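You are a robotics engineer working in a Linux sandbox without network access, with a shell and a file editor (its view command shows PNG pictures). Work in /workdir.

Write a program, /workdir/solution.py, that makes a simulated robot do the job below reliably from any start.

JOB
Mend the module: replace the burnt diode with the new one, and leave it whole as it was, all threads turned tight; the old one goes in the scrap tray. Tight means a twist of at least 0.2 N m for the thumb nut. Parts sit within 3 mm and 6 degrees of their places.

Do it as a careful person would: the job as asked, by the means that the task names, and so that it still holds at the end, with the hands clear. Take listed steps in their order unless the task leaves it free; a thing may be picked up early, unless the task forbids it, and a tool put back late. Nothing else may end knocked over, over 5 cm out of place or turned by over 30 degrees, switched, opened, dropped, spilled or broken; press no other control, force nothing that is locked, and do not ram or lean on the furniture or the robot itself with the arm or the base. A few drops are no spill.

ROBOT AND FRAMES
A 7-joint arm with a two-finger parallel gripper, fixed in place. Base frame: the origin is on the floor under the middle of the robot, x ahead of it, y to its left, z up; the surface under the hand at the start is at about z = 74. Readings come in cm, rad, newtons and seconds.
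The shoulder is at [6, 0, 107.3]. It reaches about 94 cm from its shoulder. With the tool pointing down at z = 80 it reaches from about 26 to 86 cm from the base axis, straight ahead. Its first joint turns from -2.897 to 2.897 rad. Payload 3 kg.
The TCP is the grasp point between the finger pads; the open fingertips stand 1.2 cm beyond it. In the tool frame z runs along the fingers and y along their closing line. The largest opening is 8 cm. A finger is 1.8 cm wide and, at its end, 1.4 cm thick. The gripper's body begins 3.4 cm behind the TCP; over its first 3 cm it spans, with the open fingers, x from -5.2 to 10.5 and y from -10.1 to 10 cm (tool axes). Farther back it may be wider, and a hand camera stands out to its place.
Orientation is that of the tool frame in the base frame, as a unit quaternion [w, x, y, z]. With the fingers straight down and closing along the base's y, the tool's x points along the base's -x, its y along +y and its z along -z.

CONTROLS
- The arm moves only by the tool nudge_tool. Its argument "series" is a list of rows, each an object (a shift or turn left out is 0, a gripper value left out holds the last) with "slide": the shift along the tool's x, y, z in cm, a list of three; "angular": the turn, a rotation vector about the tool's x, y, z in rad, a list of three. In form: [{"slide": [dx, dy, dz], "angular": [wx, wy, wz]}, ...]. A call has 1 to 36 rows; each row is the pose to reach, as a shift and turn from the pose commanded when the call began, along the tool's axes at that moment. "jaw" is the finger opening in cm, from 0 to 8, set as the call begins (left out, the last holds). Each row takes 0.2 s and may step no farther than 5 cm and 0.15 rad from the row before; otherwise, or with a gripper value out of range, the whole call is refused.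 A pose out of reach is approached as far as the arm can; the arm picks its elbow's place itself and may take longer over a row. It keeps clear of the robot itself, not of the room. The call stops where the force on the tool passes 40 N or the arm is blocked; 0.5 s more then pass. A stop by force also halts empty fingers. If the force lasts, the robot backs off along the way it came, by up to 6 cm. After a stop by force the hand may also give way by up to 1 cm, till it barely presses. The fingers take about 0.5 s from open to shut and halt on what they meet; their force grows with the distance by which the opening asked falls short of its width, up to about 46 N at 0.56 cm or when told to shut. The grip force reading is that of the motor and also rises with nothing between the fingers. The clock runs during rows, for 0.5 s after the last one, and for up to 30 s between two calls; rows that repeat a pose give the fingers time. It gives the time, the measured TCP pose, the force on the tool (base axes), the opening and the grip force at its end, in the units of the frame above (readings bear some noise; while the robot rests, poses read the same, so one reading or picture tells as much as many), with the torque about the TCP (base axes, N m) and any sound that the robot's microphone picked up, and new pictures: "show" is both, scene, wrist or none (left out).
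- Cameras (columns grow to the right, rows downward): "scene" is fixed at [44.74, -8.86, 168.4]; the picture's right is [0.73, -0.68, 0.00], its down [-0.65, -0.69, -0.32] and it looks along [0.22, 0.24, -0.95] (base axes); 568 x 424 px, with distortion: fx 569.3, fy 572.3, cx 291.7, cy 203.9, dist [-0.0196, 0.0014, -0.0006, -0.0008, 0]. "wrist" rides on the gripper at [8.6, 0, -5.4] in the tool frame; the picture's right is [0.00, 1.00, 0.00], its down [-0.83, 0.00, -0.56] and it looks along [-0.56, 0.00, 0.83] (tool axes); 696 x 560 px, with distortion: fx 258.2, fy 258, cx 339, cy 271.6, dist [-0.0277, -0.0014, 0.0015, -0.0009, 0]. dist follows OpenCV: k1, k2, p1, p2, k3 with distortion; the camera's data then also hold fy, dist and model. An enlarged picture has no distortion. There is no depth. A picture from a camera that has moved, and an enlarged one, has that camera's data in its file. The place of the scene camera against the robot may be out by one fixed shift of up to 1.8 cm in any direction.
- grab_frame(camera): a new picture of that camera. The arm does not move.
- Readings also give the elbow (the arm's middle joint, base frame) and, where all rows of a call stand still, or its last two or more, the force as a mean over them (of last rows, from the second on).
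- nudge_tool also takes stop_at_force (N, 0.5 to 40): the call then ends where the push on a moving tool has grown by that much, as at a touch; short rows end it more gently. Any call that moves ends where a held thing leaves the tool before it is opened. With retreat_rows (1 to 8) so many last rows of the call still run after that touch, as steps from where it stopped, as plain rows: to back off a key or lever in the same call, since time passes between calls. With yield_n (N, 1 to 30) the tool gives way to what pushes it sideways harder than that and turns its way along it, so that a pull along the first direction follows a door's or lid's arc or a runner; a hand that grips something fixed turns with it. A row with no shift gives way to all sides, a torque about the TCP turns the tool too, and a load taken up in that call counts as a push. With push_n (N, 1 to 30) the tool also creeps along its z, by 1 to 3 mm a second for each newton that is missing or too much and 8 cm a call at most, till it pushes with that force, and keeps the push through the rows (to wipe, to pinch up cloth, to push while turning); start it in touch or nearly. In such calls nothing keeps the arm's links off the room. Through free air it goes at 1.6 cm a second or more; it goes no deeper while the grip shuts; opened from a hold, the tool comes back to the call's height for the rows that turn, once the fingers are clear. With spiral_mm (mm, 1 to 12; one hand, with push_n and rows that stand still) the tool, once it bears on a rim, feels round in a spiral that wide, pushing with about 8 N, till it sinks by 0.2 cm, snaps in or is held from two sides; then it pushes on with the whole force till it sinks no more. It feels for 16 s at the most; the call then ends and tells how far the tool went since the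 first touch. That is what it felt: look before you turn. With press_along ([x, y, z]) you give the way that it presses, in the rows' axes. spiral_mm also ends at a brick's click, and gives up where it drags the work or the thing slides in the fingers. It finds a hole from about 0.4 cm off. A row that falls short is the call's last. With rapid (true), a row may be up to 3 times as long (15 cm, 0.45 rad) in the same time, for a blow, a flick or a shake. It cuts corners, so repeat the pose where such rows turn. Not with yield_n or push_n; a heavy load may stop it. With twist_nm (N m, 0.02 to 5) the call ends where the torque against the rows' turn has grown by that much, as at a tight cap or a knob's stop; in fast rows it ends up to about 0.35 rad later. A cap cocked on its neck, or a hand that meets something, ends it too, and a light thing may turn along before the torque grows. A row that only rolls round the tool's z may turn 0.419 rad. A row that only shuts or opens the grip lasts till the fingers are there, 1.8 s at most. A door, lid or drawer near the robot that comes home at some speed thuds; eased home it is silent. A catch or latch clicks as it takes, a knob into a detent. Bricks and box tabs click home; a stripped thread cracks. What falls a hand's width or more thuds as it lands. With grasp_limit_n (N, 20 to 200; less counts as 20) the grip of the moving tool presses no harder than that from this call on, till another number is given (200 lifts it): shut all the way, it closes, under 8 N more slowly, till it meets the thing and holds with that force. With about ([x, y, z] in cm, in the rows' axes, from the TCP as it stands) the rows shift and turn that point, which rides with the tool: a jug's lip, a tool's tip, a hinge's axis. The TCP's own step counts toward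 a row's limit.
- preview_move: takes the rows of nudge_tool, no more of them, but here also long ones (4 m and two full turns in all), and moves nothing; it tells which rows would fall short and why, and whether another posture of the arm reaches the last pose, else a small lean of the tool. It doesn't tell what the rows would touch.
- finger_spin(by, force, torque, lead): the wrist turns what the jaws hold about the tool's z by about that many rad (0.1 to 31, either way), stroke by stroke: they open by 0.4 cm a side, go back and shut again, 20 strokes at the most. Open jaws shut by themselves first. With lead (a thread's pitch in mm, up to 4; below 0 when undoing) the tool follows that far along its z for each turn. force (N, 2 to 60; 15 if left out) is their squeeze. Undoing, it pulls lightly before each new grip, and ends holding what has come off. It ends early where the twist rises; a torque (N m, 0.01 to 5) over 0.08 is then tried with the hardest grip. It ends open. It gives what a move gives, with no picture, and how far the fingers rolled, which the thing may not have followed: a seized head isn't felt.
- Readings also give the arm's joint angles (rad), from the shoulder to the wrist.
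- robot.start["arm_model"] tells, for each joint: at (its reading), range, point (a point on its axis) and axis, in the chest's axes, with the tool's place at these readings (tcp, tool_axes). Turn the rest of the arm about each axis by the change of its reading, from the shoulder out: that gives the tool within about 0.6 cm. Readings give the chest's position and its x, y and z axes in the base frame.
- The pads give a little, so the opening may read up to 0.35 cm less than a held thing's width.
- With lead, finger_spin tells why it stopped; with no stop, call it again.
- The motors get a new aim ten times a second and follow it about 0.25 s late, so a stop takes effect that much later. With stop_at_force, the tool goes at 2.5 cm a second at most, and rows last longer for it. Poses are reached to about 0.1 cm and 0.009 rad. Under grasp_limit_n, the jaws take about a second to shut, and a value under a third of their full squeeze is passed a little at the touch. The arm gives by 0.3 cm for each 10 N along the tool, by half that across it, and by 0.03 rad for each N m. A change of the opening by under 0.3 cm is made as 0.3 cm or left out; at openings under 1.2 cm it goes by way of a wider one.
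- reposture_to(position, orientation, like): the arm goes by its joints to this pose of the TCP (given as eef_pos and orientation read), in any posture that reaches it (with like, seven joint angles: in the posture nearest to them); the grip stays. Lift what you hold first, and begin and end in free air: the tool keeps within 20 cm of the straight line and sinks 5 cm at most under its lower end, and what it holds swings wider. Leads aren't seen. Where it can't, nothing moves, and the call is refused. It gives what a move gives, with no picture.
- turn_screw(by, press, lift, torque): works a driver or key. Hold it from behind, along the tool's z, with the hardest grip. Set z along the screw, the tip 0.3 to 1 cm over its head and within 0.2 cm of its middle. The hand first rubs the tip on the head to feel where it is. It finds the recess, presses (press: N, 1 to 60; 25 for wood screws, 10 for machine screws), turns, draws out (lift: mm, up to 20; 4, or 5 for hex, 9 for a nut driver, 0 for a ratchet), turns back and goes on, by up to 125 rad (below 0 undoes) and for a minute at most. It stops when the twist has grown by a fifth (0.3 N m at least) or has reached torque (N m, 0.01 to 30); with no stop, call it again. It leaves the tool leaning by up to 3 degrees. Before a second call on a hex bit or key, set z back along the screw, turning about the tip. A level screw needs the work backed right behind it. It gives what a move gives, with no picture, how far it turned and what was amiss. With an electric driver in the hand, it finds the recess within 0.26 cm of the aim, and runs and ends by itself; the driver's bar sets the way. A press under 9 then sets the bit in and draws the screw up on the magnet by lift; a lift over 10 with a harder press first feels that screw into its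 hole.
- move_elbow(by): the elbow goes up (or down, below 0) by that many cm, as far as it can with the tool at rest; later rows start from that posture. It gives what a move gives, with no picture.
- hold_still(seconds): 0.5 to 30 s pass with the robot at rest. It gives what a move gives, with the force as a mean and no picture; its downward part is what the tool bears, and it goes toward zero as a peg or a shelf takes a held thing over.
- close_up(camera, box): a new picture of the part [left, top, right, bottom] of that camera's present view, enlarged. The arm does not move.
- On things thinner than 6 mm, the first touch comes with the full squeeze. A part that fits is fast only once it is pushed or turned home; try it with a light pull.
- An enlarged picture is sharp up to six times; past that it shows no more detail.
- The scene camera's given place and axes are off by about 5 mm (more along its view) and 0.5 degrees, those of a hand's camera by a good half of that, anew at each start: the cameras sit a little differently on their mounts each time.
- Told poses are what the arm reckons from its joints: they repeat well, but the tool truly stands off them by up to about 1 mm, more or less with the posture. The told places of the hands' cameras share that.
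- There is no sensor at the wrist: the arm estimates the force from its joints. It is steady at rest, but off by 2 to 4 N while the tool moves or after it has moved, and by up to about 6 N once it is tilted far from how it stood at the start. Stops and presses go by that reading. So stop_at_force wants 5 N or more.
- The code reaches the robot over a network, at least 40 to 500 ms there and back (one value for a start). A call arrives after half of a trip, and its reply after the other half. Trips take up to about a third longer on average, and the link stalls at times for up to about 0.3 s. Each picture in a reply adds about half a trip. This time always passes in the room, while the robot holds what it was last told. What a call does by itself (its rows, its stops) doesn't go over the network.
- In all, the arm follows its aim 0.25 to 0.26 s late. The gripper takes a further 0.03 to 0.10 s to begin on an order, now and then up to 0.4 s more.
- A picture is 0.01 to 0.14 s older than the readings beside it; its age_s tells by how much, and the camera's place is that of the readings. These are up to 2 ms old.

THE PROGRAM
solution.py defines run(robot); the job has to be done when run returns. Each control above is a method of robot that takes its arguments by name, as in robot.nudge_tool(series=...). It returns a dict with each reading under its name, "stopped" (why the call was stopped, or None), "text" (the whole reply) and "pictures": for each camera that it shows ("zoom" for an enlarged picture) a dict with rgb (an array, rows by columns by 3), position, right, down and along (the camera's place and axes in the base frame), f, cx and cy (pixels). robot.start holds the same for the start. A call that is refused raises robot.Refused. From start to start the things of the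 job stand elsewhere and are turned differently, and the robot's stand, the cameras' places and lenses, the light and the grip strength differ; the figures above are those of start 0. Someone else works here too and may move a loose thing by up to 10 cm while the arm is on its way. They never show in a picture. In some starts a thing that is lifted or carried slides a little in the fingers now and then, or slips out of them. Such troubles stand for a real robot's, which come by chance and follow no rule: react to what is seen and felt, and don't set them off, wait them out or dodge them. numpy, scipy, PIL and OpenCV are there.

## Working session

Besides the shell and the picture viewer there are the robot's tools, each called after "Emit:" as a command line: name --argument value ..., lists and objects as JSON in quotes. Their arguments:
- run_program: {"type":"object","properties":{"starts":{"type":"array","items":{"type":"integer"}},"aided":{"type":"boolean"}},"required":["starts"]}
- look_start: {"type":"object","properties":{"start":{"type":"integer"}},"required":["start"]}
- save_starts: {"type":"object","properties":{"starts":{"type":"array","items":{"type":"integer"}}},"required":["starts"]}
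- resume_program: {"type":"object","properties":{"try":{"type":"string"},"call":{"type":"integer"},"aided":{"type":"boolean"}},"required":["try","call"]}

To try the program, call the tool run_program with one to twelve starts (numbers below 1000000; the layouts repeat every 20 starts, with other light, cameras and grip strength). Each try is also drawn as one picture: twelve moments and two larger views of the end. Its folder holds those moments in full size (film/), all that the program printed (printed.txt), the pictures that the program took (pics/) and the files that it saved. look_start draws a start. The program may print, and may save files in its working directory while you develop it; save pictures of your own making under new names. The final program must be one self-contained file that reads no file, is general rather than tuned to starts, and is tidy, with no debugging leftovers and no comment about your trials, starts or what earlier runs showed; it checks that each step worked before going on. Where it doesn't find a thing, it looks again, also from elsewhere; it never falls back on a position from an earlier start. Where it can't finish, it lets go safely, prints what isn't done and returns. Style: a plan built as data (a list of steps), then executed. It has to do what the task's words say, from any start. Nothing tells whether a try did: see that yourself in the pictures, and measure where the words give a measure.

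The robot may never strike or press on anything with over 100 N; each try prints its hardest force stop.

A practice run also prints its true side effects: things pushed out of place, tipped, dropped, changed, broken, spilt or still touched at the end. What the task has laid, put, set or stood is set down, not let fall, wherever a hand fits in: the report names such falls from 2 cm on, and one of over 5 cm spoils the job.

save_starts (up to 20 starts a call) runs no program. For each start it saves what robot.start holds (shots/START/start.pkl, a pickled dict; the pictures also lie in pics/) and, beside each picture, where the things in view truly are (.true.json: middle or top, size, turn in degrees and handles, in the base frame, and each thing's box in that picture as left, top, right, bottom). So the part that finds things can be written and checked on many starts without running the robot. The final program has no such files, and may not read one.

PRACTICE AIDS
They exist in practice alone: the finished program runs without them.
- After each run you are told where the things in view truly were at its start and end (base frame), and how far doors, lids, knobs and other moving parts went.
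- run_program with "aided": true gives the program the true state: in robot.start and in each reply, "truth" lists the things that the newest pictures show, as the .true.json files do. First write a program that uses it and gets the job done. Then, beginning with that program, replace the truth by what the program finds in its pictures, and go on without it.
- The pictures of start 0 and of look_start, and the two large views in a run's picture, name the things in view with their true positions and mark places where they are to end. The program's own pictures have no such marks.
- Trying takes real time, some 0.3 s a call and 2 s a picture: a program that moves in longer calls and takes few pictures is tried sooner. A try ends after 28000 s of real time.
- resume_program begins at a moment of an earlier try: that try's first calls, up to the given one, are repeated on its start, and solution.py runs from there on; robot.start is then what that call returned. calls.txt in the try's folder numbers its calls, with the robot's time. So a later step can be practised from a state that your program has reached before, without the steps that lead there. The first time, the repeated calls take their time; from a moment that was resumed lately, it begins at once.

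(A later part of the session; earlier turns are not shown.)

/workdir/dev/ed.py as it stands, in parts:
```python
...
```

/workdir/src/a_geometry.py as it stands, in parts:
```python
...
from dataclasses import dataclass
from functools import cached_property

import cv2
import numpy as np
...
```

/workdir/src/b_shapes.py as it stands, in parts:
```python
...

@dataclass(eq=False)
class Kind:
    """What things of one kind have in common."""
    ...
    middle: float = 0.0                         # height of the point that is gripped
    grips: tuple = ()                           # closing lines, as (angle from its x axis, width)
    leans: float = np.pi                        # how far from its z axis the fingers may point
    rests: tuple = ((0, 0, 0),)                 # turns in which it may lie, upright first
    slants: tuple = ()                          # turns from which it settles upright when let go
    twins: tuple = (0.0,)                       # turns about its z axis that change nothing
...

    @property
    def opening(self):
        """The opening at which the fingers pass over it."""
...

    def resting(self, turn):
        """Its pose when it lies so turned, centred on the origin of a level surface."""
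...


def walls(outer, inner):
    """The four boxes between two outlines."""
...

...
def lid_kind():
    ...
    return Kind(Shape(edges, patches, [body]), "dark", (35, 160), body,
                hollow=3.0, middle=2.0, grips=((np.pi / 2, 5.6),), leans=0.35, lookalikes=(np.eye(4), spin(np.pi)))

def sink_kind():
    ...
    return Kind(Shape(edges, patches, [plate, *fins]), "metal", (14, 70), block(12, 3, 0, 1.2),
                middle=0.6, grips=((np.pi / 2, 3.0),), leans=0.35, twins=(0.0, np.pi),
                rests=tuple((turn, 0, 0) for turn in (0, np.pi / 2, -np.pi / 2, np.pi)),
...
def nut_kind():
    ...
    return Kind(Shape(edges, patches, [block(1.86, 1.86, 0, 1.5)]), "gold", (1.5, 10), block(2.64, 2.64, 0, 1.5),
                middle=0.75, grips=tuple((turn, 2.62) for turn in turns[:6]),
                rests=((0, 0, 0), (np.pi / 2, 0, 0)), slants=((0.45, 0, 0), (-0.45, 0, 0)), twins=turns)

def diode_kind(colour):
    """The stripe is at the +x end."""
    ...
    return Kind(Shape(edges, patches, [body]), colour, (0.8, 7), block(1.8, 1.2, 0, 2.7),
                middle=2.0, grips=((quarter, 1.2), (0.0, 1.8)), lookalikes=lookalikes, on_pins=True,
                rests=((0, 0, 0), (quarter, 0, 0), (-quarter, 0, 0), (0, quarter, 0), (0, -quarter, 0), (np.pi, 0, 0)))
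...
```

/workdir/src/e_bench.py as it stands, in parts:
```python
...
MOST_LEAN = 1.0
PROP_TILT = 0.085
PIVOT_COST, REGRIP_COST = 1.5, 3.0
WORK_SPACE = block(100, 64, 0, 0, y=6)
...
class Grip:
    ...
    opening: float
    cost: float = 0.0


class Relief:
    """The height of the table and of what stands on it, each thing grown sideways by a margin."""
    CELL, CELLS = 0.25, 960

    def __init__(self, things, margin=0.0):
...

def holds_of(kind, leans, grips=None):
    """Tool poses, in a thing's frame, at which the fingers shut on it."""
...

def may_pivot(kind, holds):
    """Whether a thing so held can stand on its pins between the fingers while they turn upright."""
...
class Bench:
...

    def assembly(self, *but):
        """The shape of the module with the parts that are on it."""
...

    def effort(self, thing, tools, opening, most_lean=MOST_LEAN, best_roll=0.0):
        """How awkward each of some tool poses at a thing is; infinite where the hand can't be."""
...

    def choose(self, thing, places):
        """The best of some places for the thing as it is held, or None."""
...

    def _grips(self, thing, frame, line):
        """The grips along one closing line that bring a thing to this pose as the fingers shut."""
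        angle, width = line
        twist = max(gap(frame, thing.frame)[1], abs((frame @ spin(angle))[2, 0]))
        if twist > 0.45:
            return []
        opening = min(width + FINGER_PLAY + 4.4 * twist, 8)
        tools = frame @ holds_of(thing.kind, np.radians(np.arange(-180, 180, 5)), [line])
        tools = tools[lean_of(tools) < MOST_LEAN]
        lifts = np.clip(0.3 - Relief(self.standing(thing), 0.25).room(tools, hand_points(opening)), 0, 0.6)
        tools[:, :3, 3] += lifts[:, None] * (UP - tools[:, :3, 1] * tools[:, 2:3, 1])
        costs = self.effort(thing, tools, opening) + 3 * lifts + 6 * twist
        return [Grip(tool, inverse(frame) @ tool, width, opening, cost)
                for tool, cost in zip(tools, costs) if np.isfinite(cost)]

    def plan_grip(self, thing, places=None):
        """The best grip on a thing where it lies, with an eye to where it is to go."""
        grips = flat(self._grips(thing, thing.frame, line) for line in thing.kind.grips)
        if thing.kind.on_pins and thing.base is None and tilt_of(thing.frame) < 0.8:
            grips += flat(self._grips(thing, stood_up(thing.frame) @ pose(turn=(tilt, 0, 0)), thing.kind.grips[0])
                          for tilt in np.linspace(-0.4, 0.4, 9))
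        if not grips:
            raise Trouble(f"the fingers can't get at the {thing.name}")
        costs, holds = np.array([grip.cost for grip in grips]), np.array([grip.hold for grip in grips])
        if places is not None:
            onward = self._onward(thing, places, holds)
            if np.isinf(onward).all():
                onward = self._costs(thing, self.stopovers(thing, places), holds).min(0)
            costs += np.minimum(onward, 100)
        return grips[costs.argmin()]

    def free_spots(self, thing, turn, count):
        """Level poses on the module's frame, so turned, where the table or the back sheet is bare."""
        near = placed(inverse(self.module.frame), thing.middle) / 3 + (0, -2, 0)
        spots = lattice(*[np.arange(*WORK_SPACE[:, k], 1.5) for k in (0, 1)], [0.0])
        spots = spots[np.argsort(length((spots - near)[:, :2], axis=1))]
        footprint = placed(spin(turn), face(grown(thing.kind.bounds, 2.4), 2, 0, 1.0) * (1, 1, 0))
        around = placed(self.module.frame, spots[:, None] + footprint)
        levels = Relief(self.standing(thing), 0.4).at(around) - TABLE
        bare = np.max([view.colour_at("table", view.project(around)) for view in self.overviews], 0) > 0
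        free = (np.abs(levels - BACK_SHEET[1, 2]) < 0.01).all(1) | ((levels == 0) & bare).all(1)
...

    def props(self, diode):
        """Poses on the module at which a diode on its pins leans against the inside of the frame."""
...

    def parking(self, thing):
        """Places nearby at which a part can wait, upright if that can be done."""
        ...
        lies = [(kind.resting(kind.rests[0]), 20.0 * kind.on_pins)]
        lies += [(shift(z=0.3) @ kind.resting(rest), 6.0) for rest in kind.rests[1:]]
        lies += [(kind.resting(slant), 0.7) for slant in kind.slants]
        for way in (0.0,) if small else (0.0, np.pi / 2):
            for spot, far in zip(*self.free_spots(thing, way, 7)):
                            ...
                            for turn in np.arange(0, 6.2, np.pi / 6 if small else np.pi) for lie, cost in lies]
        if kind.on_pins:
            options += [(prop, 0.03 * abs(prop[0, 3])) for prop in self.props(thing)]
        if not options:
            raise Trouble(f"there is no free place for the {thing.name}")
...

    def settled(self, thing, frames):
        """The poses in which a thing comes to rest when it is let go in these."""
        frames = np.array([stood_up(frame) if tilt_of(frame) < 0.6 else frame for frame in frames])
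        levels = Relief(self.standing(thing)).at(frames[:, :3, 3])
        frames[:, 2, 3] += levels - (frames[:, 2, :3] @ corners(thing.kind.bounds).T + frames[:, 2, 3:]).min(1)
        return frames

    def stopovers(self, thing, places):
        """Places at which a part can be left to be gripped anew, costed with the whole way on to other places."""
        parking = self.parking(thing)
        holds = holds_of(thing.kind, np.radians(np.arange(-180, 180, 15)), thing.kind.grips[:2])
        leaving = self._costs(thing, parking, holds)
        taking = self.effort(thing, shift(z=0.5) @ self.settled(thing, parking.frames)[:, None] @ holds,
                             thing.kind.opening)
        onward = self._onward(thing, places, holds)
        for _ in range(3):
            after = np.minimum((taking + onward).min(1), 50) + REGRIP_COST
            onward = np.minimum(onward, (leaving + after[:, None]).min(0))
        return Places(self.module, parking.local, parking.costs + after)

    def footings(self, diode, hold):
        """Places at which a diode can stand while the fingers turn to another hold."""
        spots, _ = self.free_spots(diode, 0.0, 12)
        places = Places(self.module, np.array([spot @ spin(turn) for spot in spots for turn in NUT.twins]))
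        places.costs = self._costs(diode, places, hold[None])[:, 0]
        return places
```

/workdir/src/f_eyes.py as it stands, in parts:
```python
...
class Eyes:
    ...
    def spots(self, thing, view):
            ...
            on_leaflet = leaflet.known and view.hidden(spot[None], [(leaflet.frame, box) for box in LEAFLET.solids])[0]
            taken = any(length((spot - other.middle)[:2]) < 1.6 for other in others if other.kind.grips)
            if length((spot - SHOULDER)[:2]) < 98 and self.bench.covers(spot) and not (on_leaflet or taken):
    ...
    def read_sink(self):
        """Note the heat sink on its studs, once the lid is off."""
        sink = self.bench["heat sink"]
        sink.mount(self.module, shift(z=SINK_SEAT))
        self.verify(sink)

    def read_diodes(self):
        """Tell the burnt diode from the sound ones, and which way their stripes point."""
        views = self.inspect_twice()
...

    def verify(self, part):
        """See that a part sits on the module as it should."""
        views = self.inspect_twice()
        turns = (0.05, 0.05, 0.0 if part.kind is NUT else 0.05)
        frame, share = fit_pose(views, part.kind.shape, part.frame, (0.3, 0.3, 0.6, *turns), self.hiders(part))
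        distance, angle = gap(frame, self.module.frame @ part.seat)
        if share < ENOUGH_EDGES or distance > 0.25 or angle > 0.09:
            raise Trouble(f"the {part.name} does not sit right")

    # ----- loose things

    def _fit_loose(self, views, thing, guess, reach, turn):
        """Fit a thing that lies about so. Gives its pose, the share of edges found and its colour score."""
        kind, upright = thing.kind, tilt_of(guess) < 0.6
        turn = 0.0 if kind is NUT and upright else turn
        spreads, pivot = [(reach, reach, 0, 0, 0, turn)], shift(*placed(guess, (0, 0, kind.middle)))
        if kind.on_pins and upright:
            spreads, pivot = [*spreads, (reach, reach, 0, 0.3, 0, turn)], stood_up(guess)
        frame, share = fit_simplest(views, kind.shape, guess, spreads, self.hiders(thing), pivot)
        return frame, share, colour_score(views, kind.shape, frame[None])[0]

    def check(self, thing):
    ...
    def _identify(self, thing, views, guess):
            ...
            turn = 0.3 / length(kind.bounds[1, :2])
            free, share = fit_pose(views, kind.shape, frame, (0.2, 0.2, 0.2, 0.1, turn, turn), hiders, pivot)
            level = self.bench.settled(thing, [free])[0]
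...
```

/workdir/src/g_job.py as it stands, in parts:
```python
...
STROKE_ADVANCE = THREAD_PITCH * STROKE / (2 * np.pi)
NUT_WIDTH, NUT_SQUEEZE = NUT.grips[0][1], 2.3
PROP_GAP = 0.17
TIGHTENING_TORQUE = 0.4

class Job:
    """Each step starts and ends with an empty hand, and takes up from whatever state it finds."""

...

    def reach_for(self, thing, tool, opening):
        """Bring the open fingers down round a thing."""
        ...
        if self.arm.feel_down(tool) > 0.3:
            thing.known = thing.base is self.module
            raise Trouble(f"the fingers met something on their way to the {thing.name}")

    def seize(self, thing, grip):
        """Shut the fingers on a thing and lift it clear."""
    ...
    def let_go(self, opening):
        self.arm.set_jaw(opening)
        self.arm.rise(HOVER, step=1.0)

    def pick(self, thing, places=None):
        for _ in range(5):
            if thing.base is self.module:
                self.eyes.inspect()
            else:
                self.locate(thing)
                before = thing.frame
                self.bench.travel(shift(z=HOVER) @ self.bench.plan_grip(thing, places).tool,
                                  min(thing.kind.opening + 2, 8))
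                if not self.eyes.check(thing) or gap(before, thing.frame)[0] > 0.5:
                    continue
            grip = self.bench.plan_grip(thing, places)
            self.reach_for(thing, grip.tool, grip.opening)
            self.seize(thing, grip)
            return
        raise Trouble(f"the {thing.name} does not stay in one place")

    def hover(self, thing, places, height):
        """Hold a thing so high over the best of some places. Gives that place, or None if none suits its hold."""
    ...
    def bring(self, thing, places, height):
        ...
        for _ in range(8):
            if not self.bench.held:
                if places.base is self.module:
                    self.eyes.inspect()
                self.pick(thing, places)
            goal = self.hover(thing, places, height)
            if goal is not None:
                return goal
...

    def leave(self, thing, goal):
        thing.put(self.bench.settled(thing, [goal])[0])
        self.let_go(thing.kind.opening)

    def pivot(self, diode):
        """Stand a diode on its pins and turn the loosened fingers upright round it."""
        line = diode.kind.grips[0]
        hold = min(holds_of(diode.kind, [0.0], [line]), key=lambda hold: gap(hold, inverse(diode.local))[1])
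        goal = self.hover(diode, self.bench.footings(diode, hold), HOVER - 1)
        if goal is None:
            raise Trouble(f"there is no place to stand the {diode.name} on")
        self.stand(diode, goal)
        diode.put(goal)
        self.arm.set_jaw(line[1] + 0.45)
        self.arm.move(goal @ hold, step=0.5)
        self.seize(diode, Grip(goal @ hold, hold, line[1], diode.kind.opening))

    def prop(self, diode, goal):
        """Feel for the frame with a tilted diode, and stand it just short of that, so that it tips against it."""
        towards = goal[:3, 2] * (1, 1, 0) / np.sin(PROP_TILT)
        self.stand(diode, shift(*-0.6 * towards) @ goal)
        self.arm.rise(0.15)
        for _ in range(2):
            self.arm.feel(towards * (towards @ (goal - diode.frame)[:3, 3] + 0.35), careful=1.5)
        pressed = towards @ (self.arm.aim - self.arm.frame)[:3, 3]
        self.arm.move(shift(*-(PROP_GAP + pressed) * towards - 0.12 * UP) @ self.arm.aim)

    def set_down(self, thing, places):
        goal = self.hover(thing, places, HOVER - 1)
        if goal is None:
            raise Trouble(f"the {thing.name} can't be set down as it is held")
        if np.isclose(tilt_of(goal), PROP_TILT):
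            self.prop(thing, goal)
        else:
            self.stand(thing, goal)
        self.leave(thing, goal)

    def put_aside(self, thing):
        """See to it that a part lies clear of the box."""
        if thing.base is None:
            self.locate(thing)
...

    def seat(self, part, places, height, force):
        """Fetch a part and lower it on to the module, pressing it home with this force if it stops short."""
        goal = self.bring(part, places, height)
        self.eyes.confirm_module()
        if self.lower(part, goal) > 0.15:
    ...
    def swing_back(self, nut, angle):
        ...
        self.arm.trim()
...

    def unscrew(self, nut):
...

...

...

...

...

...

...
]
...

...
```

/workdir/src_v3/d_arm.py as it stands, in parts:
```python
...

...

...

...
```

```bash
cd /workdir/dev && python - <<'E'
from ed import *
sub('a_','from functools import cached_property\n','from functools import cached_property\nfrom typing import NamedTuple\n')
sub('b_','''@dataclass(eq=False)
class Kind:''','''class Line(NamedTuple):
    """A closing line through a thing's middle: its x axis, turned about its z axis and then about its x axis."""
    width: float
    angle: float = np.pi / 2
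    roll: float = 0.0


@dataclass(eq=False)
class Kind:''')
sub('b_','''    grips: tuple = ()                           # closing lines, as (angle from its x axis, width)
    leans: float = np.pi                        # how far from its z axis the fingers may point''','''    lines: tuple = ()                           # along which the fingers may shut on it
    leans: float = np.pi                        # how far the hand may lean about such a line''')
sub('b_','turns from which it settles upright when let go','turns from which it settles into one of these when let go')
between('b_','    @property\n    def opening','    def resting','''    def opening(self, holds):
        """For tool poses in its frame, the openings at which the fingers pass over it."""
        widths = np.minimum(np.abs(holds[..., :3, 1]) @ np.ptp(self.bounds, axis=0), self.lines[-1].width)
        return np.round(widths, 1) + FINGER_PLAY

''')
sub('b_','grips=((np.pi / 2, 5.6),)','lines=(Line(5.6),)')
sub('b_','''middle=0.6, grips=((np.pi / 2, 3.0),), leans=0.35, twins=(0.0, np.pi),''','''middle=0.6, lines=(Line(3.0), Line(1.2, roll=np.pi / 2), Line(1.2, roll=-np.pi / 2)), leans=0.35,
                slants=((1.15, 0, 0), (-1.15, 0, 0)), twins=(0.0, np.pi),''')
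sub('b_','self.lines[-1].width','max(self.lines).width')
sub('b_','grips=tuple((turn, 2.62) for turn in turns[:6])','lines=tuple(Line(2.62, turn) for turn in turns[:6])')
sub('b_','grips=((quarter, 1.2), (0.0, 1.8)), lookalikes=lookalikes, on_pins=True,','''lines=(Line(1.2), Line(1.8, 0.0)), lookalikes=lookalikes, on_pins=True,
                slants=((2.8, 0, 0), (-2.8, 0, 0), (0, 1.95, 0), (0, -1.95, 0)),''')
sub('b_','''def walls(outer''','''def walls(outer''')
for f in ('f_',):
    s=open('/workdir/src/f_eyes.py').read().replace('kind.grips','kind.lines'); open('/workdir/src/f_eyes.py','w').write(s)
sub('f_','''            free, share = fit_pose(views, kind.shape, frame, (0.2''','''            frame = plain_nut(frame) if kind is NUT else frame
            free, share = fit_pose(views, kind.shape, frame, (0.2''')
sub('b_','''def diode_kind(colour):''','''def plain_nut(frame):
    """Of a nut's many like poses, the one with its x axis level and its z axis not pointing down."""
    x, y, z = frame[:3, 2] * np.copysign(1, frame[2, 2])
    turned = spin(np.arctan2(x, -y)) @ pose(turn=(np.arccos(min(z, 1)), 0, 0))
    return shift(*placed(frame, NUT.middle * UP)) @ turned @ shift(z=-NUT.middle)


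def diode_kind(colour):''')
# arm
sub('d_','''def bearing(point):''','''def upward(tools):
    """The steepest way up that keeps the fingers in their planes."""
    way = UP - tools[..., :3, 1] * tools[..., 2:3, 1]
    return way / length(way, axis=-1, keepdims=True)


def bearing(point):''')
between('d_','    def feel_down','    def press_down','''    def feel_down(self, target, beyond=0.0, up=UP):
        """Sink to a pose, and so far beyond it, until something is touched. Gives the height left over it."""
        self.move(shift(*up * (up @ (self.aim - target)[:3, 3])) @ target)
        for _ in range(3):
            before = up @ (self.aim - target)[:3, 3]
            touched = self.feel(-up * (before + beyond), 0.6 + beyond)
            height = up @ (self.frame - target)[:3, 3]
            if not touched or height < 0.15 or height > before - 0.1:
                break
        return height

''')
# bench
sub('e_','PROP_TILT = 0.085\n','')
between('e_','def holds_of','def may_pivot','''def holds_of(kind, leans, lines=None):
    """Tool poses, in a thing's frame, at which the fingers shut on it."""
    return np.array([pose(kind.middle * UP, (line.roll, 0, 0)) @ tool_at([0, 0, 0, line.angle + side, 0, 0])
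                     @ pose(turn=(0, lean, 0)) @ shift(z=-GRIP_DEPTH)
                     for line in lines or kind.lines for side in (-np.pi / 2, np.pi / 2)
                     for lean in leans if abs(lean) <= kind.leans])


''')
sub('e_','''    cost: float = 0.0

''','''    cost: float = 0.0

    @property
    def approach(self):
        return shift(*HOVER * upward(self.tool)) @ self.tool

''')
sub('e_','''    def assembly(self''','''    def note(self, thing, frame):
        """Record where a loose thing was found. On the axis of its seat it counts as a part of the module."""
        last = frame if thing.local is None else thing.frame
        twins = thing.kind.twins if frame[2, 2] > 0.99 else [0.0]
        thing.put(min((frame @ spin(turn) for turn in twins), key=lambda twin: gap(twin, last)[1]))
        if thing.seat is not None:
            off = inverse(self.module.frame @ thing.seat) @ thing.frame
            turned = tilt_of(off) if thing.kind is NUT else length(turn_of(off))
            if length(off[:2, 3]) < 0.25 and off[2, 3] < 0.9 and turned < 0.12:
                thing.put(self.module.frame @ thing.seat @ shift(z=max(off[2, 3], 0)), self.module)

    def assembly(self''')
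between('e_','    def effort(self','    def choose','''    def effort(self, thing, tools, openings, most_lean=MOST_LEAN, best_roll=0.0):
        """How awkward each of some tool poses at a thing is; infinite where the hand can't be."""
        lean, (stretch, bend, roll) = lean_of(tools), posture(tools)
        effort = (3 * lean + 0.1 * (roll - best_roll) ** 2 + 4 * np.maximum(np.abs(roll) - ROLL_PLAY, 0)
                  + 1.5 * np.maximum(stretch - 70, 0) + 5 * np.maximum(0.1 - bend, 0))
        fine = (lean < most_lean) & (np.abs(tools[..., 2, 1]) < 0.45)
        fine[fine] = reachable(tools[fine]) & reachable(shift(z=HOVER) @ tools[fine])
        near, wide = (Relief(self.standing(thing), margin) for margin in (0.25, 1.0))
        for opening in np.unique(openings):
            some, points = fine & (openings == opening), hand_points(opening)
            fine[some] = near.room(tools[some], points) > 0.08
            effort[some & fine] += 0.5 * (wide.room(tools[some & fine], points) < 0)
        return np.where(fine, effort, np.inf)

    def _costs(self, thing, places, holds):
        """What it costs to let a thing go at each of some places from each of some holds."""
        tools = places.frames[:, None] @ holds
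        effort = self.effort(thing, tools, thing.kind.opening(holds), places.most_lean, places.best_roll)
        return effort + np.reshape(places.costs, (-1, 1))

    def _onward(self, thing, places, holds):
        """What it costs to bring a thing from each of some holds to the best place without leaving it."""
        costs = self._costs(thing, places, holds).min(0)
        for upright in holds_of(thing.kind, [0.0], thing.kind.lines[:1]):
            pivots = np.isinf(costs) & may_pivot(thing.kind, holds) & (holds[:, 1, 1] * upright[1, 1] > 0)
            if pivots.any():
                footings = self.footings(thing, upright)
                costs[pivots] = PIVOT_COST + self._costs(thing, footings, holds[pivots]).min(0, initial=np.inf)
        return costs

''')
between('e_','    def _grips(self','    def free_spots','''    def _grips(self, thing, frame, line):
        """The grips along one closing line that bring a thing to this pose as the fingers shut."""
        twist = gap(frame, thing.frame)[1]
        tools = frame @ holds_of(thing.kind, np.radians(np.arange(-180, 180, 5)), [line])
        tools = tools[(lean_of(tools) < MOST_LEAN) & (twist < 0.45)]
        opening = min(line.width + FINGER_PLAY + 4.4 * twist, 8)
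        lifts = np.clip(0.3 - Relief(self.standing(thing), 0.25).room(tools, hand_points(opening)), 0, 0.6)
        tools[:, :3, 3] += lifts[:, None] * upward(tools)
        costs = self.effort(thing, tools, opening) + 3 * lifts + 6 * np.maximum(twist, np.abs(tools[:, 2, 1]))
        return [Grip(tool, inverse(frame) @ tool, line.width, opening, cost)
                for tool, cost in zip(tools, costs) if np.isfinite(cost)]

    def _rough_grips(self, thing, line, count=3000):
        """Grips off a thing's middle and askew, with little play: for one that is hard to get at."""
        kind, random = thing.kind, np.random.default_rng(0)
        holds = holds_of(kind, np.radians(np.arange(-180, 180, 5)), [line])
        holds = holds[np.argsort(lean_of(thing.frame @ holds))[random.integers(min(len(holds), 30), size=count)]]
        aside = 0.3 + 0.4 * kind.bounds[1, 0]
        offsets = random.uniform((-aside, 0, -1.2, 0, 0, 0), (aside, 0, 0, 0, 0, 0), (count, 6))
        twists = random.normal(0, (0, 0, 0, 0.25, 0, 0.2), (count, 6))
        tools = thing.frame @ holds @ shift(z=GRIP_DEPTH) @ poses(twists) @ shift(z=-GRIP_DEPTH) @ poses(offsets)
        holds, twists = holds @ poses(offsets), length(twists, axis=1)
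        spans = 2 * np.abs(carried(inverse(tools) @ thing.frame, kind.shape.points)[..., 1]).max(1)
        openings = np.minimum(0.3 * np.ceil((spans + random.uniform(0.4, FINGER_PLAY, count)) / 0.3), 8)
        body = carried(inverse(holds), lattice(*[spaced(*ends, 0.3) for ends in kind.bounds.T]))
        grasped = 0.3 ** 3 / line.width * ((np.abs(body[..., 0]) < 0.9) & (body[..., 2] < 1.2)).sum(1)
        costs = (self.effort(thing, tools, openings) + 4 * twists + 2 / (grasped + 0.01) + 1 / (openings - spans)
                 + np.abs(offsets[:, 0]) / aside)
        return [Grip(tools[k], holds[k], line.width, openings[k], costs[k]) for k in np.argsort(costs)[:40]
                if np.isfinite(costs[k]) and grasped[k] > 0.7 and twists[k] < 0.5]

    def plan_grip(self, thing, places=None):
        """The best grip on a thing where it lies, with an eye to where it is to go."""
        lines = thing.kind.lines
        grips = flat(self._grips(thing, thing.frame, line) for line in lines)
        if thing.kind.on_pins and thing.base is None and tilt_of(thing.frame) < 0.8:
            grips += flat(self._grips(thing, stood_up(thing.frame) @ pose(turn=(tilt, 0, 0)), lines[0])
                          for tilt in np.linspace(-0.4, 0.4, 9))
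        grips = grips or flat(self._rough_grips(thing, line) for line in lines)
        if not grips:
            raise Trouble(f"the fingers can't get at the {thing.name}")
        costs, holds = np.array([grip.cost for grip in grips]), np.array([grip.hold for grip in grips])
        if places is not None:
            onward = self._onward(thing, places, holds)
            if np.isinf(onward).all():
                onward = self._costs(thing, self.stopovers(thing, places), holds).min(0)
            costs += np.minimum(onward, 100)
        return grips[costs.argmin()]

''')
between('e_','    def props(self','    def parking','')
sub('e_','''        if kind.on_pins:
            options += [(prop, 0.03 * abs(prop[0, 3])) for prop in self.props(thing)]
''','')
sub('e_','''        lies += [(shift(z=0.3) @ kind.resting(rest), 6.0) for rest in kind.rests[1:]]
        lies += [(kind.resting(slant), 0.7) for slant in kind.slants]
''','''        lies += [(shift(z=0.3) @ kind.resting(rest), 6.0 * (not kind.on_pins)) for rest in kind.rests[1:]]
        lies += [(shift(z=0.2) @ kind.resting(slant), 0.7) for slant in kind.slants]
''')
between('e_','    def settled(self','    def footings','''    def settled(self, thing, frames):
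        """The poses in which a thing comes to rest from these: on the face that lies under its middle."""
        kind, frames = thing.kind, np.array(frames)
        normals = np.concatenate([-frames[:, :3, :3], frames[:, :3, :3]], 2).transpose(0, 2, 1)
        faces = (normals[..., 2] / np.abs(kind.bounds - kind.middle * UP).ravel()).argmin(1)
        normals = normals[range(len(frames)), faces]
        turns = np.cross(normals, -UP) / np.sinc(np.arccos(np.clip(-normals[:, 2:], -1, 1)) / np.pi)
        middles = carried(frames, kind.middle * UP[None])[:, 0]
        frames = poses(np.hstack([middles, turns])) @ poses(np.hstack([-middles, 0 * turns])) @ frames
        frames[:, 2, 3] += Relief(self.standing(thing)).at(middles) - carried(frames, corners(kind.bounds))[..., 2].min(1)
        return frames

    def stopovers(self, thing, places):
        """Places at which a part can be left to be gripped anew, costed with the whole way on to other places."""
        parking = self.parking(thing)
        holds = holds_of(thing.kind, np.radians(np.arange(-180, 180, 10)), thing.kind.lines[:3])
        leaving = self._costs(thing, parking, holds)
        taking = self.effort(thing, shift(z=0.5) @ self.settled(thing, parking.frames)[:, None] @ holds,
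                             thing.kind.opening(holds))
        onward = self._onward(thing, places, holds)
        for _ in range(3):
            after = np.minimum((taking + onward).min(1), 50) + REGRIP_COST
            onward = np.minimum(onward, (leaving + after[:, None]).min(0))
        return Places(self.module, parking.local, parking.costs + after)

''')
E
cat > s4.py <<'E'
from dd import *
from s1 import err
def one(r):
    b,t=bench_of(r); e=Eyes.__new__(Eyes); e.bench=b; e.module=b.module; t0=time.process_time(); p=t.middle*(1,1,0)+75*UP
    G=e._guesses(t,views(r,'mid'),p,10); s=r['id'][:12].ljust(13)+' '.join('%.2f:%.1f'%(sc,err(r,t.kind,T)[0]) for T,sc in G)
    near=[T for T,sc in G if err(r,t.kind,T)[0]<1.5]
    t1=time.process_time()
    if near:
        got=[]; import builtins
        ok=e._identify(t,views(r,'close'),near[0]); s+=f" -> {ok} "+'d%.2f t%.1f'%err(r,t.kind,t.frame)+(' MOUNT' if t.base else '')
        for V in views(r,'close'): im=overlay(V,[(t.kind.shape,t.frame)],e.hiders(t))
        if ok:
            s+=' sh %.2f lk %.2f'%(fit_pose(views(r,'close'),t.kind.shape,t.frame,(.01,0,0,0,0,0),e.hiders(t))[1],likeness([Clues(v,b.standing(t)) for v in views(r,'close')],t.kind.shape,t.frame[None],0.1)[0])
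            try: g=b.plan_grip(t); s+=f' grip w{g.width} o{g.opening:.1f} lean {lean_of(g.tool):.2f} y{g.tool[2,1]:.2f} c{g.cost:.1f}'
            except Trouble: s+=' NOGRIP'
            r['found']=t.frame
    return s+f' {t1-t0:.0f}+{time.process_time()-t1:.0f}s',r.get('found')
if __name__=='__main__':
    import multiprocessing as mp
    cv2.setNumThreads(0)
    D=drops('020*')+[r for r in drops('019*') if r['name']!='lid' or r['id'][4]=='0'][:int(sys.argv[1])]
    with mp.Pool(2) as p: R=p.map(one,D)
    for s,_ in R: print(s)
    pickle.dump([f for _,f in R],open('found.pkl','wb'))
E
sed -i 's/^SINK.rests=LID.rests.*//' s1.py; export OMP_NUM_THREADS=1 OPENBLAS_NUM_THREADS=1; python s4.py 30
```

```text
Traceback (most recent call last):
  File "/workdir/dev/s4.py", line 1, in <module>
    from dd import *
  File "/workdir/dev/dd.py", line 2, in <module>
    from dl import *
  File "/workdir/dev/dl.py", line 6, in <module>
    exec(compile(source(),'src','exec'),globals())
    ~~~~^^^^^^^^^^^^^^^^^^^^^^^^^^^^^^^^^^^^^^^^^^
  File "src", line 1717, in <module>
AttributeError: 'Kind' object has no attribute 'grips'
```

```bash
cd /workdir/dev && python - <<'E'
from ed import *
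sub('g_','''NUT_WIDTH, NUT_SQUEEZE = NUT.grips[0][1], 2.3
PROP_GAP = 0.17
''','''NUT_WIDTH, NUT_SQUEEZE = NUT.lines[0].width, 2.3
NUT_OPENING = NUT_WIDTH + FINGER_PLAY
''')
sub('g_','''"""Each step starts and ends with an empty hand, and takes up from whatever state it finds."""''','''"""Each step takes up from whatever state it finds, and ends with an empty hand."""''')
between('g_','    def reach_for','    def seize','''    def lose(self, thing):
        """Note that a thing is not where it was thought to be."""
        thing.put(thing.frame)
        thing.known = False

    def reach_for(self, thing, grip):
        """Bring the open fingers down round a thing."""
        self.bench.travel(grip.approach, grip.opening)
        if self.arm.feel_down(grip.tool, up=upward(grip.tool)) > 0.3:
            self.lose(thing)
            raise Trouble(f"the fingers met something on their way to the {thing.name}")

''')
sub('g_','''            thing.known = thing.base is self.module
            self.let_go(grip.opening)''','''            self.lose(thing)
            self.let_go(grip.opening)''')
sub('g_','''        self.arm.rise(HOVER, step=1.0)
''','''        self.arm.move(shift(*HOVER * upward(self.arm.aim)) @ self.arm.aim, step=1.0)
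''')
between('g_','    def pick(self','    def hover','''    def pick(self, thing, places=None):
        for _ in range(5):
            self.locate(thing)
            if thing.base is self.module:
                self.eyes.inspect()
            else:
                before, grip = thing.frame, self.bench.plan_grip(thing, places)
                self.bench.travel(grip.approach, min(grip.opening + 2, 8))
                if not self.eyes.check(thing) or gap(before, thing.frame)[0] > 0.5:
                    continue
            grip = self.bench.plan_grip(thing, places)
            self.reach_for(thing, grip)
            self.seize(thing, grip)
            return
        raise Trouble(f"the {thing.name} does not stay in one place")

''')
sub('g_','''            if not self.bench.held:
                if places.base is self.module:
                    self.eyes.inspect()
                self.pick(thing, places)
''','''            if not self.bench.held:
                self.locate(thing)
                if places.base is self.module and thing.base is None:
                    self.eyes.inspect()
                self.pick(thing, places)
''')
between('g_','    def leave(self','    def seat(self','''    def leave(self, thing, goal):
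        """Let go of a thing that bears on a place. If it tips from there, it has to be looked for."""
        opening, rest = thing.kind.opening(inverse(thing.local)), self.bench.settled(thing, [goal])[0]
        thing.put(rest)
        thing.known = gap(rest, goal)[1] < 0.1 and not (thing.kind.on_pins and tilt_of(rest) < 0.1)
        self.let_go(opening)

    def pivot(self, diode):
        """Stand a diode on its pins and turn the loosened fingers upright round it."""
        line = diode.kind.lines[0]
        hold = min(holds_of(diode.kind, [0.0], [line]), key=lambda hold: gap(hold, inverse(diode.local))[1])
        goal = self.hover(diode, self.bench.footings(diode, hold), HOVER - 1)
        if goal is None:
            raise Trouble(f"there is no place to stand the {diode.name} on")
        self.stand(diode, goal)
        diode.put(goal)
        diode.known = False
        self.arm.set_jaw(line.width + 0.45)
        self.arm.move(goal @ hold, step=0.5)
        self.seize(diode, Grip(goal @ hold, hold, line.width, line.width + FINGER_PLAY))

    def set_down(self, thing, places):
        goal = self.hover(thing, places, HOVER - 1)
        if goal is None:
            raise Trouble(f"the {thing.name} can't be set down as it is held")
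        self.stand(thing, goal)
        self.leave(thing, goal)
        self.locate(thing)

    def put_aside(self, thing):
        if not self.bench.held:
            self.pick(thing)
        self.set_down(thing, self.bench.parking(thing))

    def clear_box_of(self, part):
        """If a part has fallen on the box, put it aside."""
        self.locate(part)
        points = placed(inverse(self.module.frame) @ part.frame, surface(part.kind.bounds, 0.5))
        if part.base is None and (np.abs(points) < BOX_BASE[1])[:, :2].all(1).any():
            self.put_aside(part)

''')
sub('g_','''        goal = self.bring(part, places, height)
        self.eyes.confirm_module()''','''        self.clear_box_of(part)
        goal = self.bring(part, places, height)
        self.eyes.confirm_module()''')
s=open('/workdir/src/g_job.py').read().replace('NUT.opening','NUT_OPENING'); open('/workdir/src/g_job.py','w').write(s)
sub('g_','''        self.reach_for(nut, self.over_stud(nut, STROKE / 2), NUT_OPENING)
''','''        hold = holds_of(NUT, [0.0])[0]
        self.reach_for(nut, Grip(self.over_stud(nut, STROKE / 2), hold, NUT_WIDTH, NUT_OPENING))
''')
sub('g_','Grip(self.arm.frame, holds_of(NUT, [0.0])[0], NUT_WIDTH','Grip(self.arm.frame, hold, NUT_WIDTH')
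sub('g_','''            raise Trouble(f"the fingers missed the {nut.name}")''','''            self.lose(nut)
            raise Trouble(f"the fingers missed the {nut.name}")''')
sub('g_','''    def take_off_nut(self, nut):
''','''    def take_off_nut(self, nut):
        self.locate(nut)
''')
sub('g_','''                self.leave(diode, goal)
                self.eyes.check(diode)
''','''                self.leave(diode, goal)
                diode.known = False
''')
between('g_','    def fit(self','    def withdraw','''    def verify(self, part):
        if not self.eyes.sits_right(part):
            self.lose(part)
            raise Trouble(f"the {part.name} does not sit right")

    def fit(self, part, force):
        self.seat(part, Places(self.module, part.seat[None], most_lean=0.25), STUD_TOP + 0.8 - part.seat[2, 3], force)
        opening = part.kind.opening(inverse(part.local))
        part.mount(self.module, part.seat)
        self.let_go(opening)
        self.verify(part)

    def screw_on(self, nut):
        self.locate(nut)
        if nut.base is self.module:
            self.take_off_nut(nut)
        self.start_thread(nut)
        self.run_down(nut)
        self.verify(nut)

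''')
sub('g_','''        self.eyes.read_sink()
''','''        sink = self.bench["heat sink"]
        sink.mount(self.module, shift(z=SINK_SEAT))
        if not self.eyes.sits_right(sink):
            self.lose(sink)
            self.locate(sink)
''')
between('f_','    def read_sink','    def read_diodes','')
sub('f_','''    def verify(self, part):
        """See that a part sits on the module as it should."""''','''    def sits_right(self, part):
        """Tells whether a part is seen to sit on the module as it should."""''')
sub('f_','''        if share < ENOUGH_EDGES or distance > 0.25 or angle > 0.09:
            raise Trouble(f"the {part.name} does not sit right")
''','''        return share > ENOUGH_EDGES and distance < 0.25 and angle < 0.09
''')
between('g_','    def recover','@dataclass','''    def recover(self, may_hold_on):
        """Get back into free air, with an empty hand or with a part that is seen to be well held."""
        thing = self.bench.held
        if self.arm.carrying:
            self.lift()
            if may_hold_on and self.eyes.check_in_hand(thing):
                self.eyes.inspect()
                return
            if attempt(self.put_aside, thing, troubles=Trouble):
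                return
        if self.arm.carrying:
            self.lay_down(thing)
        if self.bench.held:
            self.lose(thing)
        self.let_go(min(self.arm.opening + FINGER_PLAY, 8))


''')
sub('g_','ATTEMPTS = 4','ATTEMPTS = 6')
sub('g_','''    for _ in range(ATTEMPTS):
        if attempt(step.action''','''    for count in range(ATTEMPTS):
        if attempt(step.action''')
sub('g_','''attempt(job.recover, troubles=troubles) for _ in range(ATTEMPTS)''','''attempt(job.recover, count % 2 + again == 0, troubles=troubles) for again in range(ATTEMPTS)''')
E
export OMP_NUM_THREADS=1 OPENBLAS_NUM_THREADS=1; python s4.py 30
```

```text
020_1 heat s 0.66:0.4 0.63:2.1 0.62:1.8 0.62:0.4 -> True d0.07 t0.0 sh 0.67 lk 0.58 grip w1.2 o2.5 lean 0.00 y-0.00 c2.3 4+3s
020_10 lid   0.78:0.1 0.50:0.1 0.34:1.6 0.33:0.6 -> True d0.12 t0.6 sh 0.95 lk 0.87 grip w5.6 o6.9 lean 0.03 y-0.00 c0.1 2+3s
020_10 heat  0.69:0.2 0.66:0.3 0.62:0.9 0.59:2.2 -> True d0.26 t2.0 sh 0.87 lk 0.71 grip w3.0 o4.3 lean 0.05 y-0.04 c2.2 4+3s
020_11 lid   0.79:0.2 0.51:0.7 0.50:0.2 -> True d0.20 t0.2 sh 0.93 lk 0.78 grip w5.6 o6.9 lean 0.02 y0.00 c0.1 2+3s
020_11 heat  0.67:0.1 0.62:0.4 0.62:1.3 0.61:0.7 -> True d0.16 t0.0 sh 0.76 lk 0.69 grip w1.2 o2.5 lean 0.00 y-0.00 c1.8 4+3s
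020_13 heat  0.62:0.1 0.60:0.5 0.54:0.6 0.52:1.9 -> True d0.10 t0.0 sh 0.67 lk 0.57 grip w1.2 o2.5 lean 0.00 y-0.00 c1.8 4+3s
020_2 lid    0.81:0.1 0.60:0.3 0.51:0.1 0.50:0.8 -> True d0.06 t0.3 sh 0.87 lk 0.83 grip w5.6 o6.9 lean 0.01 y0.01 c0.2 2+3s
020_2 heat s 0.84:0.2 0.79:1.0 0.79:0.5 0.72:0.3 -> True d0.11 t0.0 sh 0.85 lk 0.85 grip w3.0 o4.3 lean 0.00 y0.00 c1.0 4+3s
020_2 burnt  0.61:0.1 0.51:1.0 0.43:0.9 0.41:0.8 -> True d0.12 t1.9 sh 0.89 lk 0.64 NOGRIP 3+4s
020_2 sound  0.74:0.1 0.71:0.9 0.57:1.0 0.57:0.5 -> True d0.09 t0.0 sh 0.81 lk 0.82 grip w1.8 o3.6 lean 0.09 y-0.05 c4.8 3+4s
020_2 other  0.45:0.4 0.42:1.0 0.38:2.0 0.32:2.2 -> True d0.11 t0.0 sh 0.66 lk 0.41 NOGRIP 3+4s
020_2 new di 0.76:0.1 0.65:1.0 0.48:0.4 0.44:1.1 -> True d0.17 t1.1 sh 0.90 lk 0.86 grip w1.8 o3.1 lean 0.03 y0.02 c0.9 3+3s
020_3 heat s 0.77:0.1 0.77:0.1 0.67:0.6 0.65:2.7 -> True d0.01 t0.0 sh 0.76 lk 0.76 NOGRIP 4+4s
020_3 burnt  0.70:0.2 0.58:0.9 0.50:0.5 0.42:1.0 -> True d0.12 t0.0 sh 0.88 lk 0.71 grip w1.8 o2.7 lean 0.09 y-0.03 c5.1 3+4s
020_3 sound  0.43:0.2 0.37:0.9 0.26:8.6 0.25:7.1 -> True d0.19 t1.7 sh 0.93 lk 0.54 grip w1.8 o3.1 lean 0.01 y0.01 c1.6 3+3s
020_3 other  0.72:0.1 0.51:0.8 0.50:0.7 0.50:0.6 -> True d0.09 t0.0 sh 0.87 lk 0.77 grip w1.2 o2.7 lean 0.09 y0.04 c3.0 3+4s
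020_3 new di 0.24:9.0 0.24:8.9 0.24:7.9 0.23:8.0 3+0s
020_4 lid    0.69:0.1 0.51:0.3 0.44:1.4 0.37:0.1 -> True d0.05 t0.2 sh 0.93 lk 0.77 grip w5.6 o6.9 lean 0.25 y-0.25 c2.2 2+2s
020_6 lid    0.64:0.1 0.50:0.7 0.41:1.7 0.35:0.1 -> True d0.07 t0.2 sh 0.88 lk 0.73 grip w5.6 o8.0 lean 0.31 y-0.28 c-256.6 2+4s
020_7 lid    0.63:0.2 0.40:0.2 0.34:0.4 0.29:1.8 -> True d0.09 t0.2 sh 0.87 lk 0.70 grip w5.6 o6.9 lean 0.40 y0.39 c3.6 2+3s
020_9 lid    0.56:0.2 0.45:0.3 0.42:1.1 0.27:0.4 -> True d0.09 t0.1 sh 0.91 lk 0.77 grip w5.6 o6.9 lean 0.02 y0.01 c0.1 2+3s
019_0 first  0.65:0.2 0.39:0.4 0.39:0.6 0.37:0.4 -> True d0.07 t0.0 MOUNT sh 0.31 lk 0.49 grip w2.62 o3.9 lean 0.00 y0.00 c0.0 2+3s
019_0 second 0.48:0.1 0.29:1.0 0.28:0.6 0.26:0.6 -> True d0.06 t0.0 sh 0.50 lk 0.48 grip w2.62 o3.9 lean 0.00 y-0.00 c0.2 2+2s
019_0 lid    0.48:0.1 0.24:1.2 0.23:0.1 0.12:1.9 -> True d0.10 t0.0 MOUNT sh 0.79 lk 0.44 grip w5.6 o6.9 lean 0.00 y0.00 c0.1 2+3s
019_1 first  0.54:0.0 0.49:0.1 0.30:0.5 0.14:3.0 -> True d0.08 t0.0 sh 0.70 lk 0.54 grip w2.62 o3.9 lean 0.00 y0.00 c0.0 2+2s
019_1 second 0.49:0.1 0.33:0.6 0.32:0.6 0.29:0.6 -> True d0.07 t0.0 sh 0.52 lk 0.51 grip w2.62 o3.9 lean 0.00 y-0.00 c0.2 1+2s
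019_10 first 0.62:0.2 0.41:0.5 0.40:0.5 0.36:0.6 -> True d0.14 t0.0 MOUNT sh 0.47 lk 0.55 grip w2.62 o3.9 lean 0.00 y0.00 c0.0 2+2s
019_10 secon 0.59:0.1 0.35:0.3 0.33:0.5 0.29:0.6 -> True d0.14 t0.0 sh 0.74 lk 0.59 grip w2.62 o3.9 lean 0.00 y0.00 c0.0 1+2s
019_11 first 0.50:0.3 0.41:0.9 0.37:0.4 0.24:4.7 -> False d2.38 t49.7 2+1s
019_11 secon 0.59:0.1 0.34:0.5 0.33:0.4 0.33:0.7 -> True d0.11 t0.0 sh 0.80 lk 0.56 grip w2.62 o3.9 lean 0.00 y-0.00 c0.0 1+2s
019_13 first 0.66:0.1 0.42:0.5 0.42:0.5 0.36:0.6 -> True d0.06 t0.0 MOUNT sh 0.72 lk 0.65 grip w2.62 o3.9 lean 0.00 y0.00 c0.0 2+2s
019_13 secon 0.52:0.1 0.32:0.8 0.32:0.9 0.30:0.7 -> False d7.99 t0.4 1+1s
019_2 first  0.65:0.1 0.44:0.2 0.42:0.2 0.41:0.4 -> True d0.06 t0.0 MOUNT sh 0.28 lk 0.53 grip w2.62 o3.9 lean 0.00 y0.00 c0.0 1+2s
019_2 second 0.52:0.2 0.36:0.7 0.32:0.7 0.12:12.4 -> False d7.60 t0.1 1+1s
019_3 first  0.63:0.2 0.42:0.3 0.40:0.2 0.35:0.3 -> True d0.04 t0.0 MOUNT sh 0.38 lk 0.45 grip w2.62 o3.9 lean 0.00 y0.00 c0.0 1+2s
019_3 second 0.50:0.2 0.30:0.6 0.26:1.0 0.26:0.6 -> True d0.18 t0.0 sh 0.52 lk 0.49 grip w2.62 o3.9 lean 0.00 y-0.00 c0.0 1+2s
019_4 first  0.52:0.1 0.28:0.7 0.24:0.8 0.13:12.5 -> True d0.14 t0.0 sh 0.55 lk 0.48 grip w2.62 o3.9 lean 0.00 y0.00 c0.6 1+2s
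019_4 second 0.61:0.1 0.34:0.5 0.33:0.5 0.33:0.4 -> True d0.12 t0.9 sh 0.84 lk 0.61 grip w2.62 o3.9 lean 0.06 y0.06 c0.8 1+2s
019_6 first  0.65:0.1 0.40:0.4 0.38:0.2 0.37:0.3 -> True d0.08 t0.0 MOUNT sh 0.36 lk 0.52 grip w2.62 o3.9 lean 0.00 y0.00 c0.0 2+2s
019_6 second 0.31:0.1 0.30:0.1 0.24:0.3 0.23:0.4 -> True d0.10 t0.0 sh 0.57 lk 0.35 grip w2.62 o3.9 lean 0.17 y0.00 c1.1 1+2s
019_7 first  0.64:0.1 0.44:0.2 0.39:0.6 0.39:0.5 -> True d0.05 t0.0 MOUNT sh 0.71 lk 0.60 grip w2.62 o3.9 lean 0.00 y0.00 c0.0 2+2s
019_7 second 0.56:0.1 0.33:0.7 0.30:0.9 0.28:0.7 -> False d7.41 t0.4 1+1s
019_8 first  0.63:0.1 0.40:0.3 0.33:0.4 0.17:4.5 -> True d0.09 t0.0 MOUNT sh 0.17 lk 0.44 grip w2.62 o3.9 lean 0.00 y0.00 c0.0 2+2s
019_8 second 0.52:0.1 0.35:0.9 0.34:0.9 0.31:0.6 -> True d0.43 t0.3 sh 0.63 lk 0.54 grip w2.62 o3.9 lean 0.01 y0.01 c1.4 1+2s
019_9 first  0.40:0.3 0.40:0.7 0.38:0.3 0.31:1.0 -> False d2.59 t46.8 2+2s
019_9 second 0.50:0.1 0.34:0.6 0.30:0.6 0.28:0.5 -> False d8.37 t0.4 1+1s
```

```bash
cd /workdir/dev && python - <<'E'
from dd import *
D={r['id']:r for r in drops('019*')}; ims=[]
for k in ('019_13 second nut','019_7 second nut','019_11 first nut','019_8 second nut'):
    r=D[k]; b,t=bench_of(r); e=Eyes.__new__(Eyes); e.bench=b; e.module=b.module; V=views(r,'close')
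    G=e._guesses(t,V,np.array(r['truth']['centre']),1.5); T=plain_nut(G[0][0])
    F,s=fit_pose(V,NUT.shape,T,(0.2,0.2,0.2,0.1,.16,.16),e.hiders(t),shift(*placed(T,(0,0,.75)))); print(k,[round(g[1],2) for g in G],s,placed(F,(0,0,.75))-r['truth']['centre'],tilt_of(F))
    for v in V: ims.append(overlay(v,[(NUT.shape,F)],e.hiders(t))[80:480,100:600])
tile(ims,4,0.75)
E
```

```text
019_13 second nut [np.float64(0.46), np.float64(0.36), np.float64(0.32), np.float64(0.32)] 0.652542372881356 [-0.023  0.037 -0.411] 0.010399384541978762
019_7 second nut [np.float64(0.56), np.float64(0.31), np.float64(0.31), np.float64(0.3)] 0.5 [0.028 0.078 0.062] 0.008694203122433469
019_11 first nut [np.float64(0.46), np.float64(0.39), np.float64(0.32), np.float64(0.3)] 0.648068669527897 [ 0.019 -0.031 -0.034] 0.7942935110158409
019_8 second nut [np.float64(0.5), np.float64(0.3), np.float64(0.3), np.float64(-0.04)] 0.6440677966101694 [-0.119 -0.091 -0.401] 0.009768910763235307
```

View /workdir/dev/t.png

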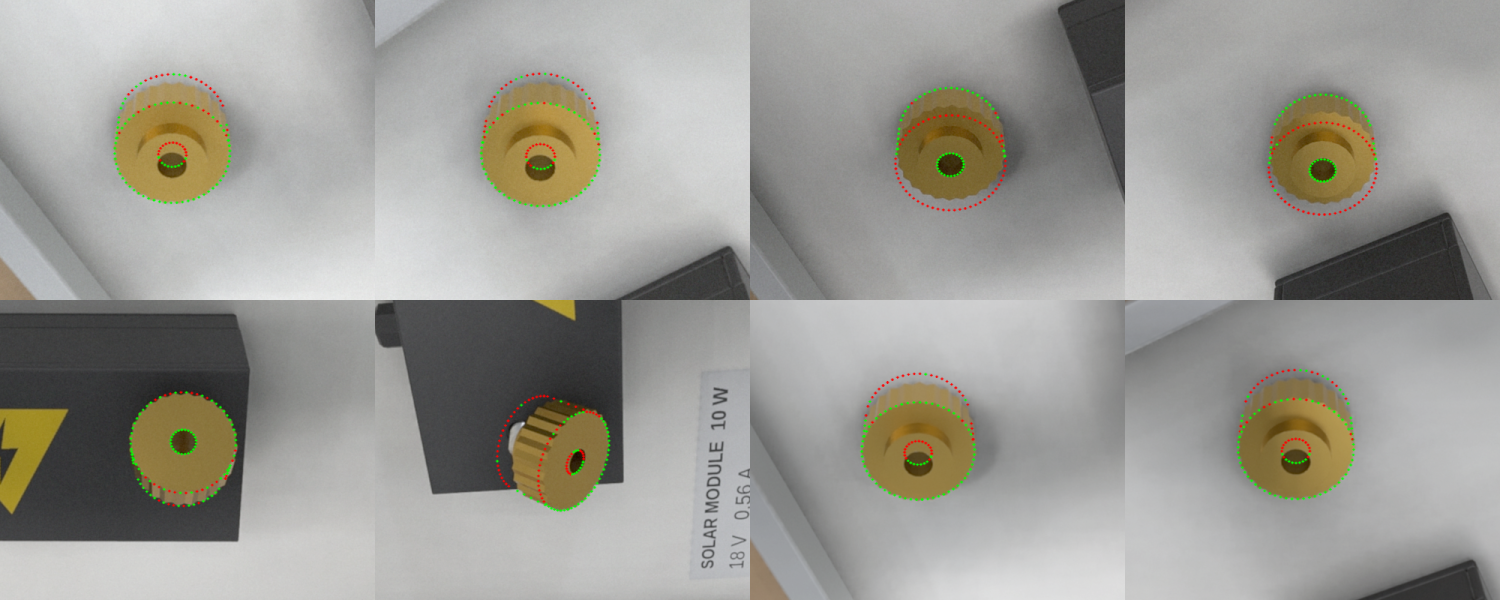

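```bash
cd /workdir/dev && python - <<'E'
from dd import *
def make(zw,rc,rw,top):
    e=post(rw,zw+.1,top-.1,0.2)+post(rc,0.05,zw-.05,0.15)+ring(rw,top,60,walled=True)+ring(rw,zw,60,facing=-1,walled=True)+ring(rc,0,36,facing=-1,walled=True)+ring(.32,0,24,facing=-1)+ring(.32,top,24)
    return Shape(e,boxes=[block(1.86,1.86,zw,top),block(1.0,1.0,0,zw)])
def make2(zw,rc,rw,top):
    e=ring(rw,top,60,walled=True)+ring(rw,zw,60,facing=-1,walled=True)+ring(rc,0,36,facing=-1,walled=True)+ring(.32,0,24,facing=-1)
    return Shape(e,boxes=[block(1.86,1.86,zw,top),block(1.0,1.0,0,zw)])
obs=[]
for r in drops('019*'):
    if 'nut' in r['name'] and r['truth']['tilt']>170:
        V=views(r,'close'); T=shift(*r['truth']['centre'])@pose(turn=(np.pi,0,0))@shift(z=-.75)
        F,s=fit_pose(V,make(.45,.7,1.32,1.5),T,(.2,.2,0.1,0,0,0)); print(round(s,2),(F-T)[:3,3],end='; '); obs+=[(v,F) for v in V]
print(r['truth'] if 0 else '')
fit_dims(make2,dict(zw=.45,rc=.7,rw=1.32,top=1.5),obs)
E
```

```text
0.67 [-0.01   0.035  0.025]; 0.67 [-0.01   0.051  0.005]; 0.63 [-0.016  0.042  0.055]; 0.63 [-0.135 -0.092  0.076]; 0.68 [-0.097  0.137  0.047]; 0.62 [-0.113  0.063  0.068]; 0.62 [0.027 0.081 0.032]; 0.64 [-0.114 -0.08   0.066]; 0.63 [-0.001  0.072  0.01 ]; 
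{'zw': 0.477, 'rc': 0.793, 'rw': 1.319, 'top': 1.482} [0.84  0.783 0.799 0.826 0.806 0.833 0.757 0.854 0.924 0.847 0.924 0.741 0.778 0.979 0.833 0.812 0.799 0.812]
```

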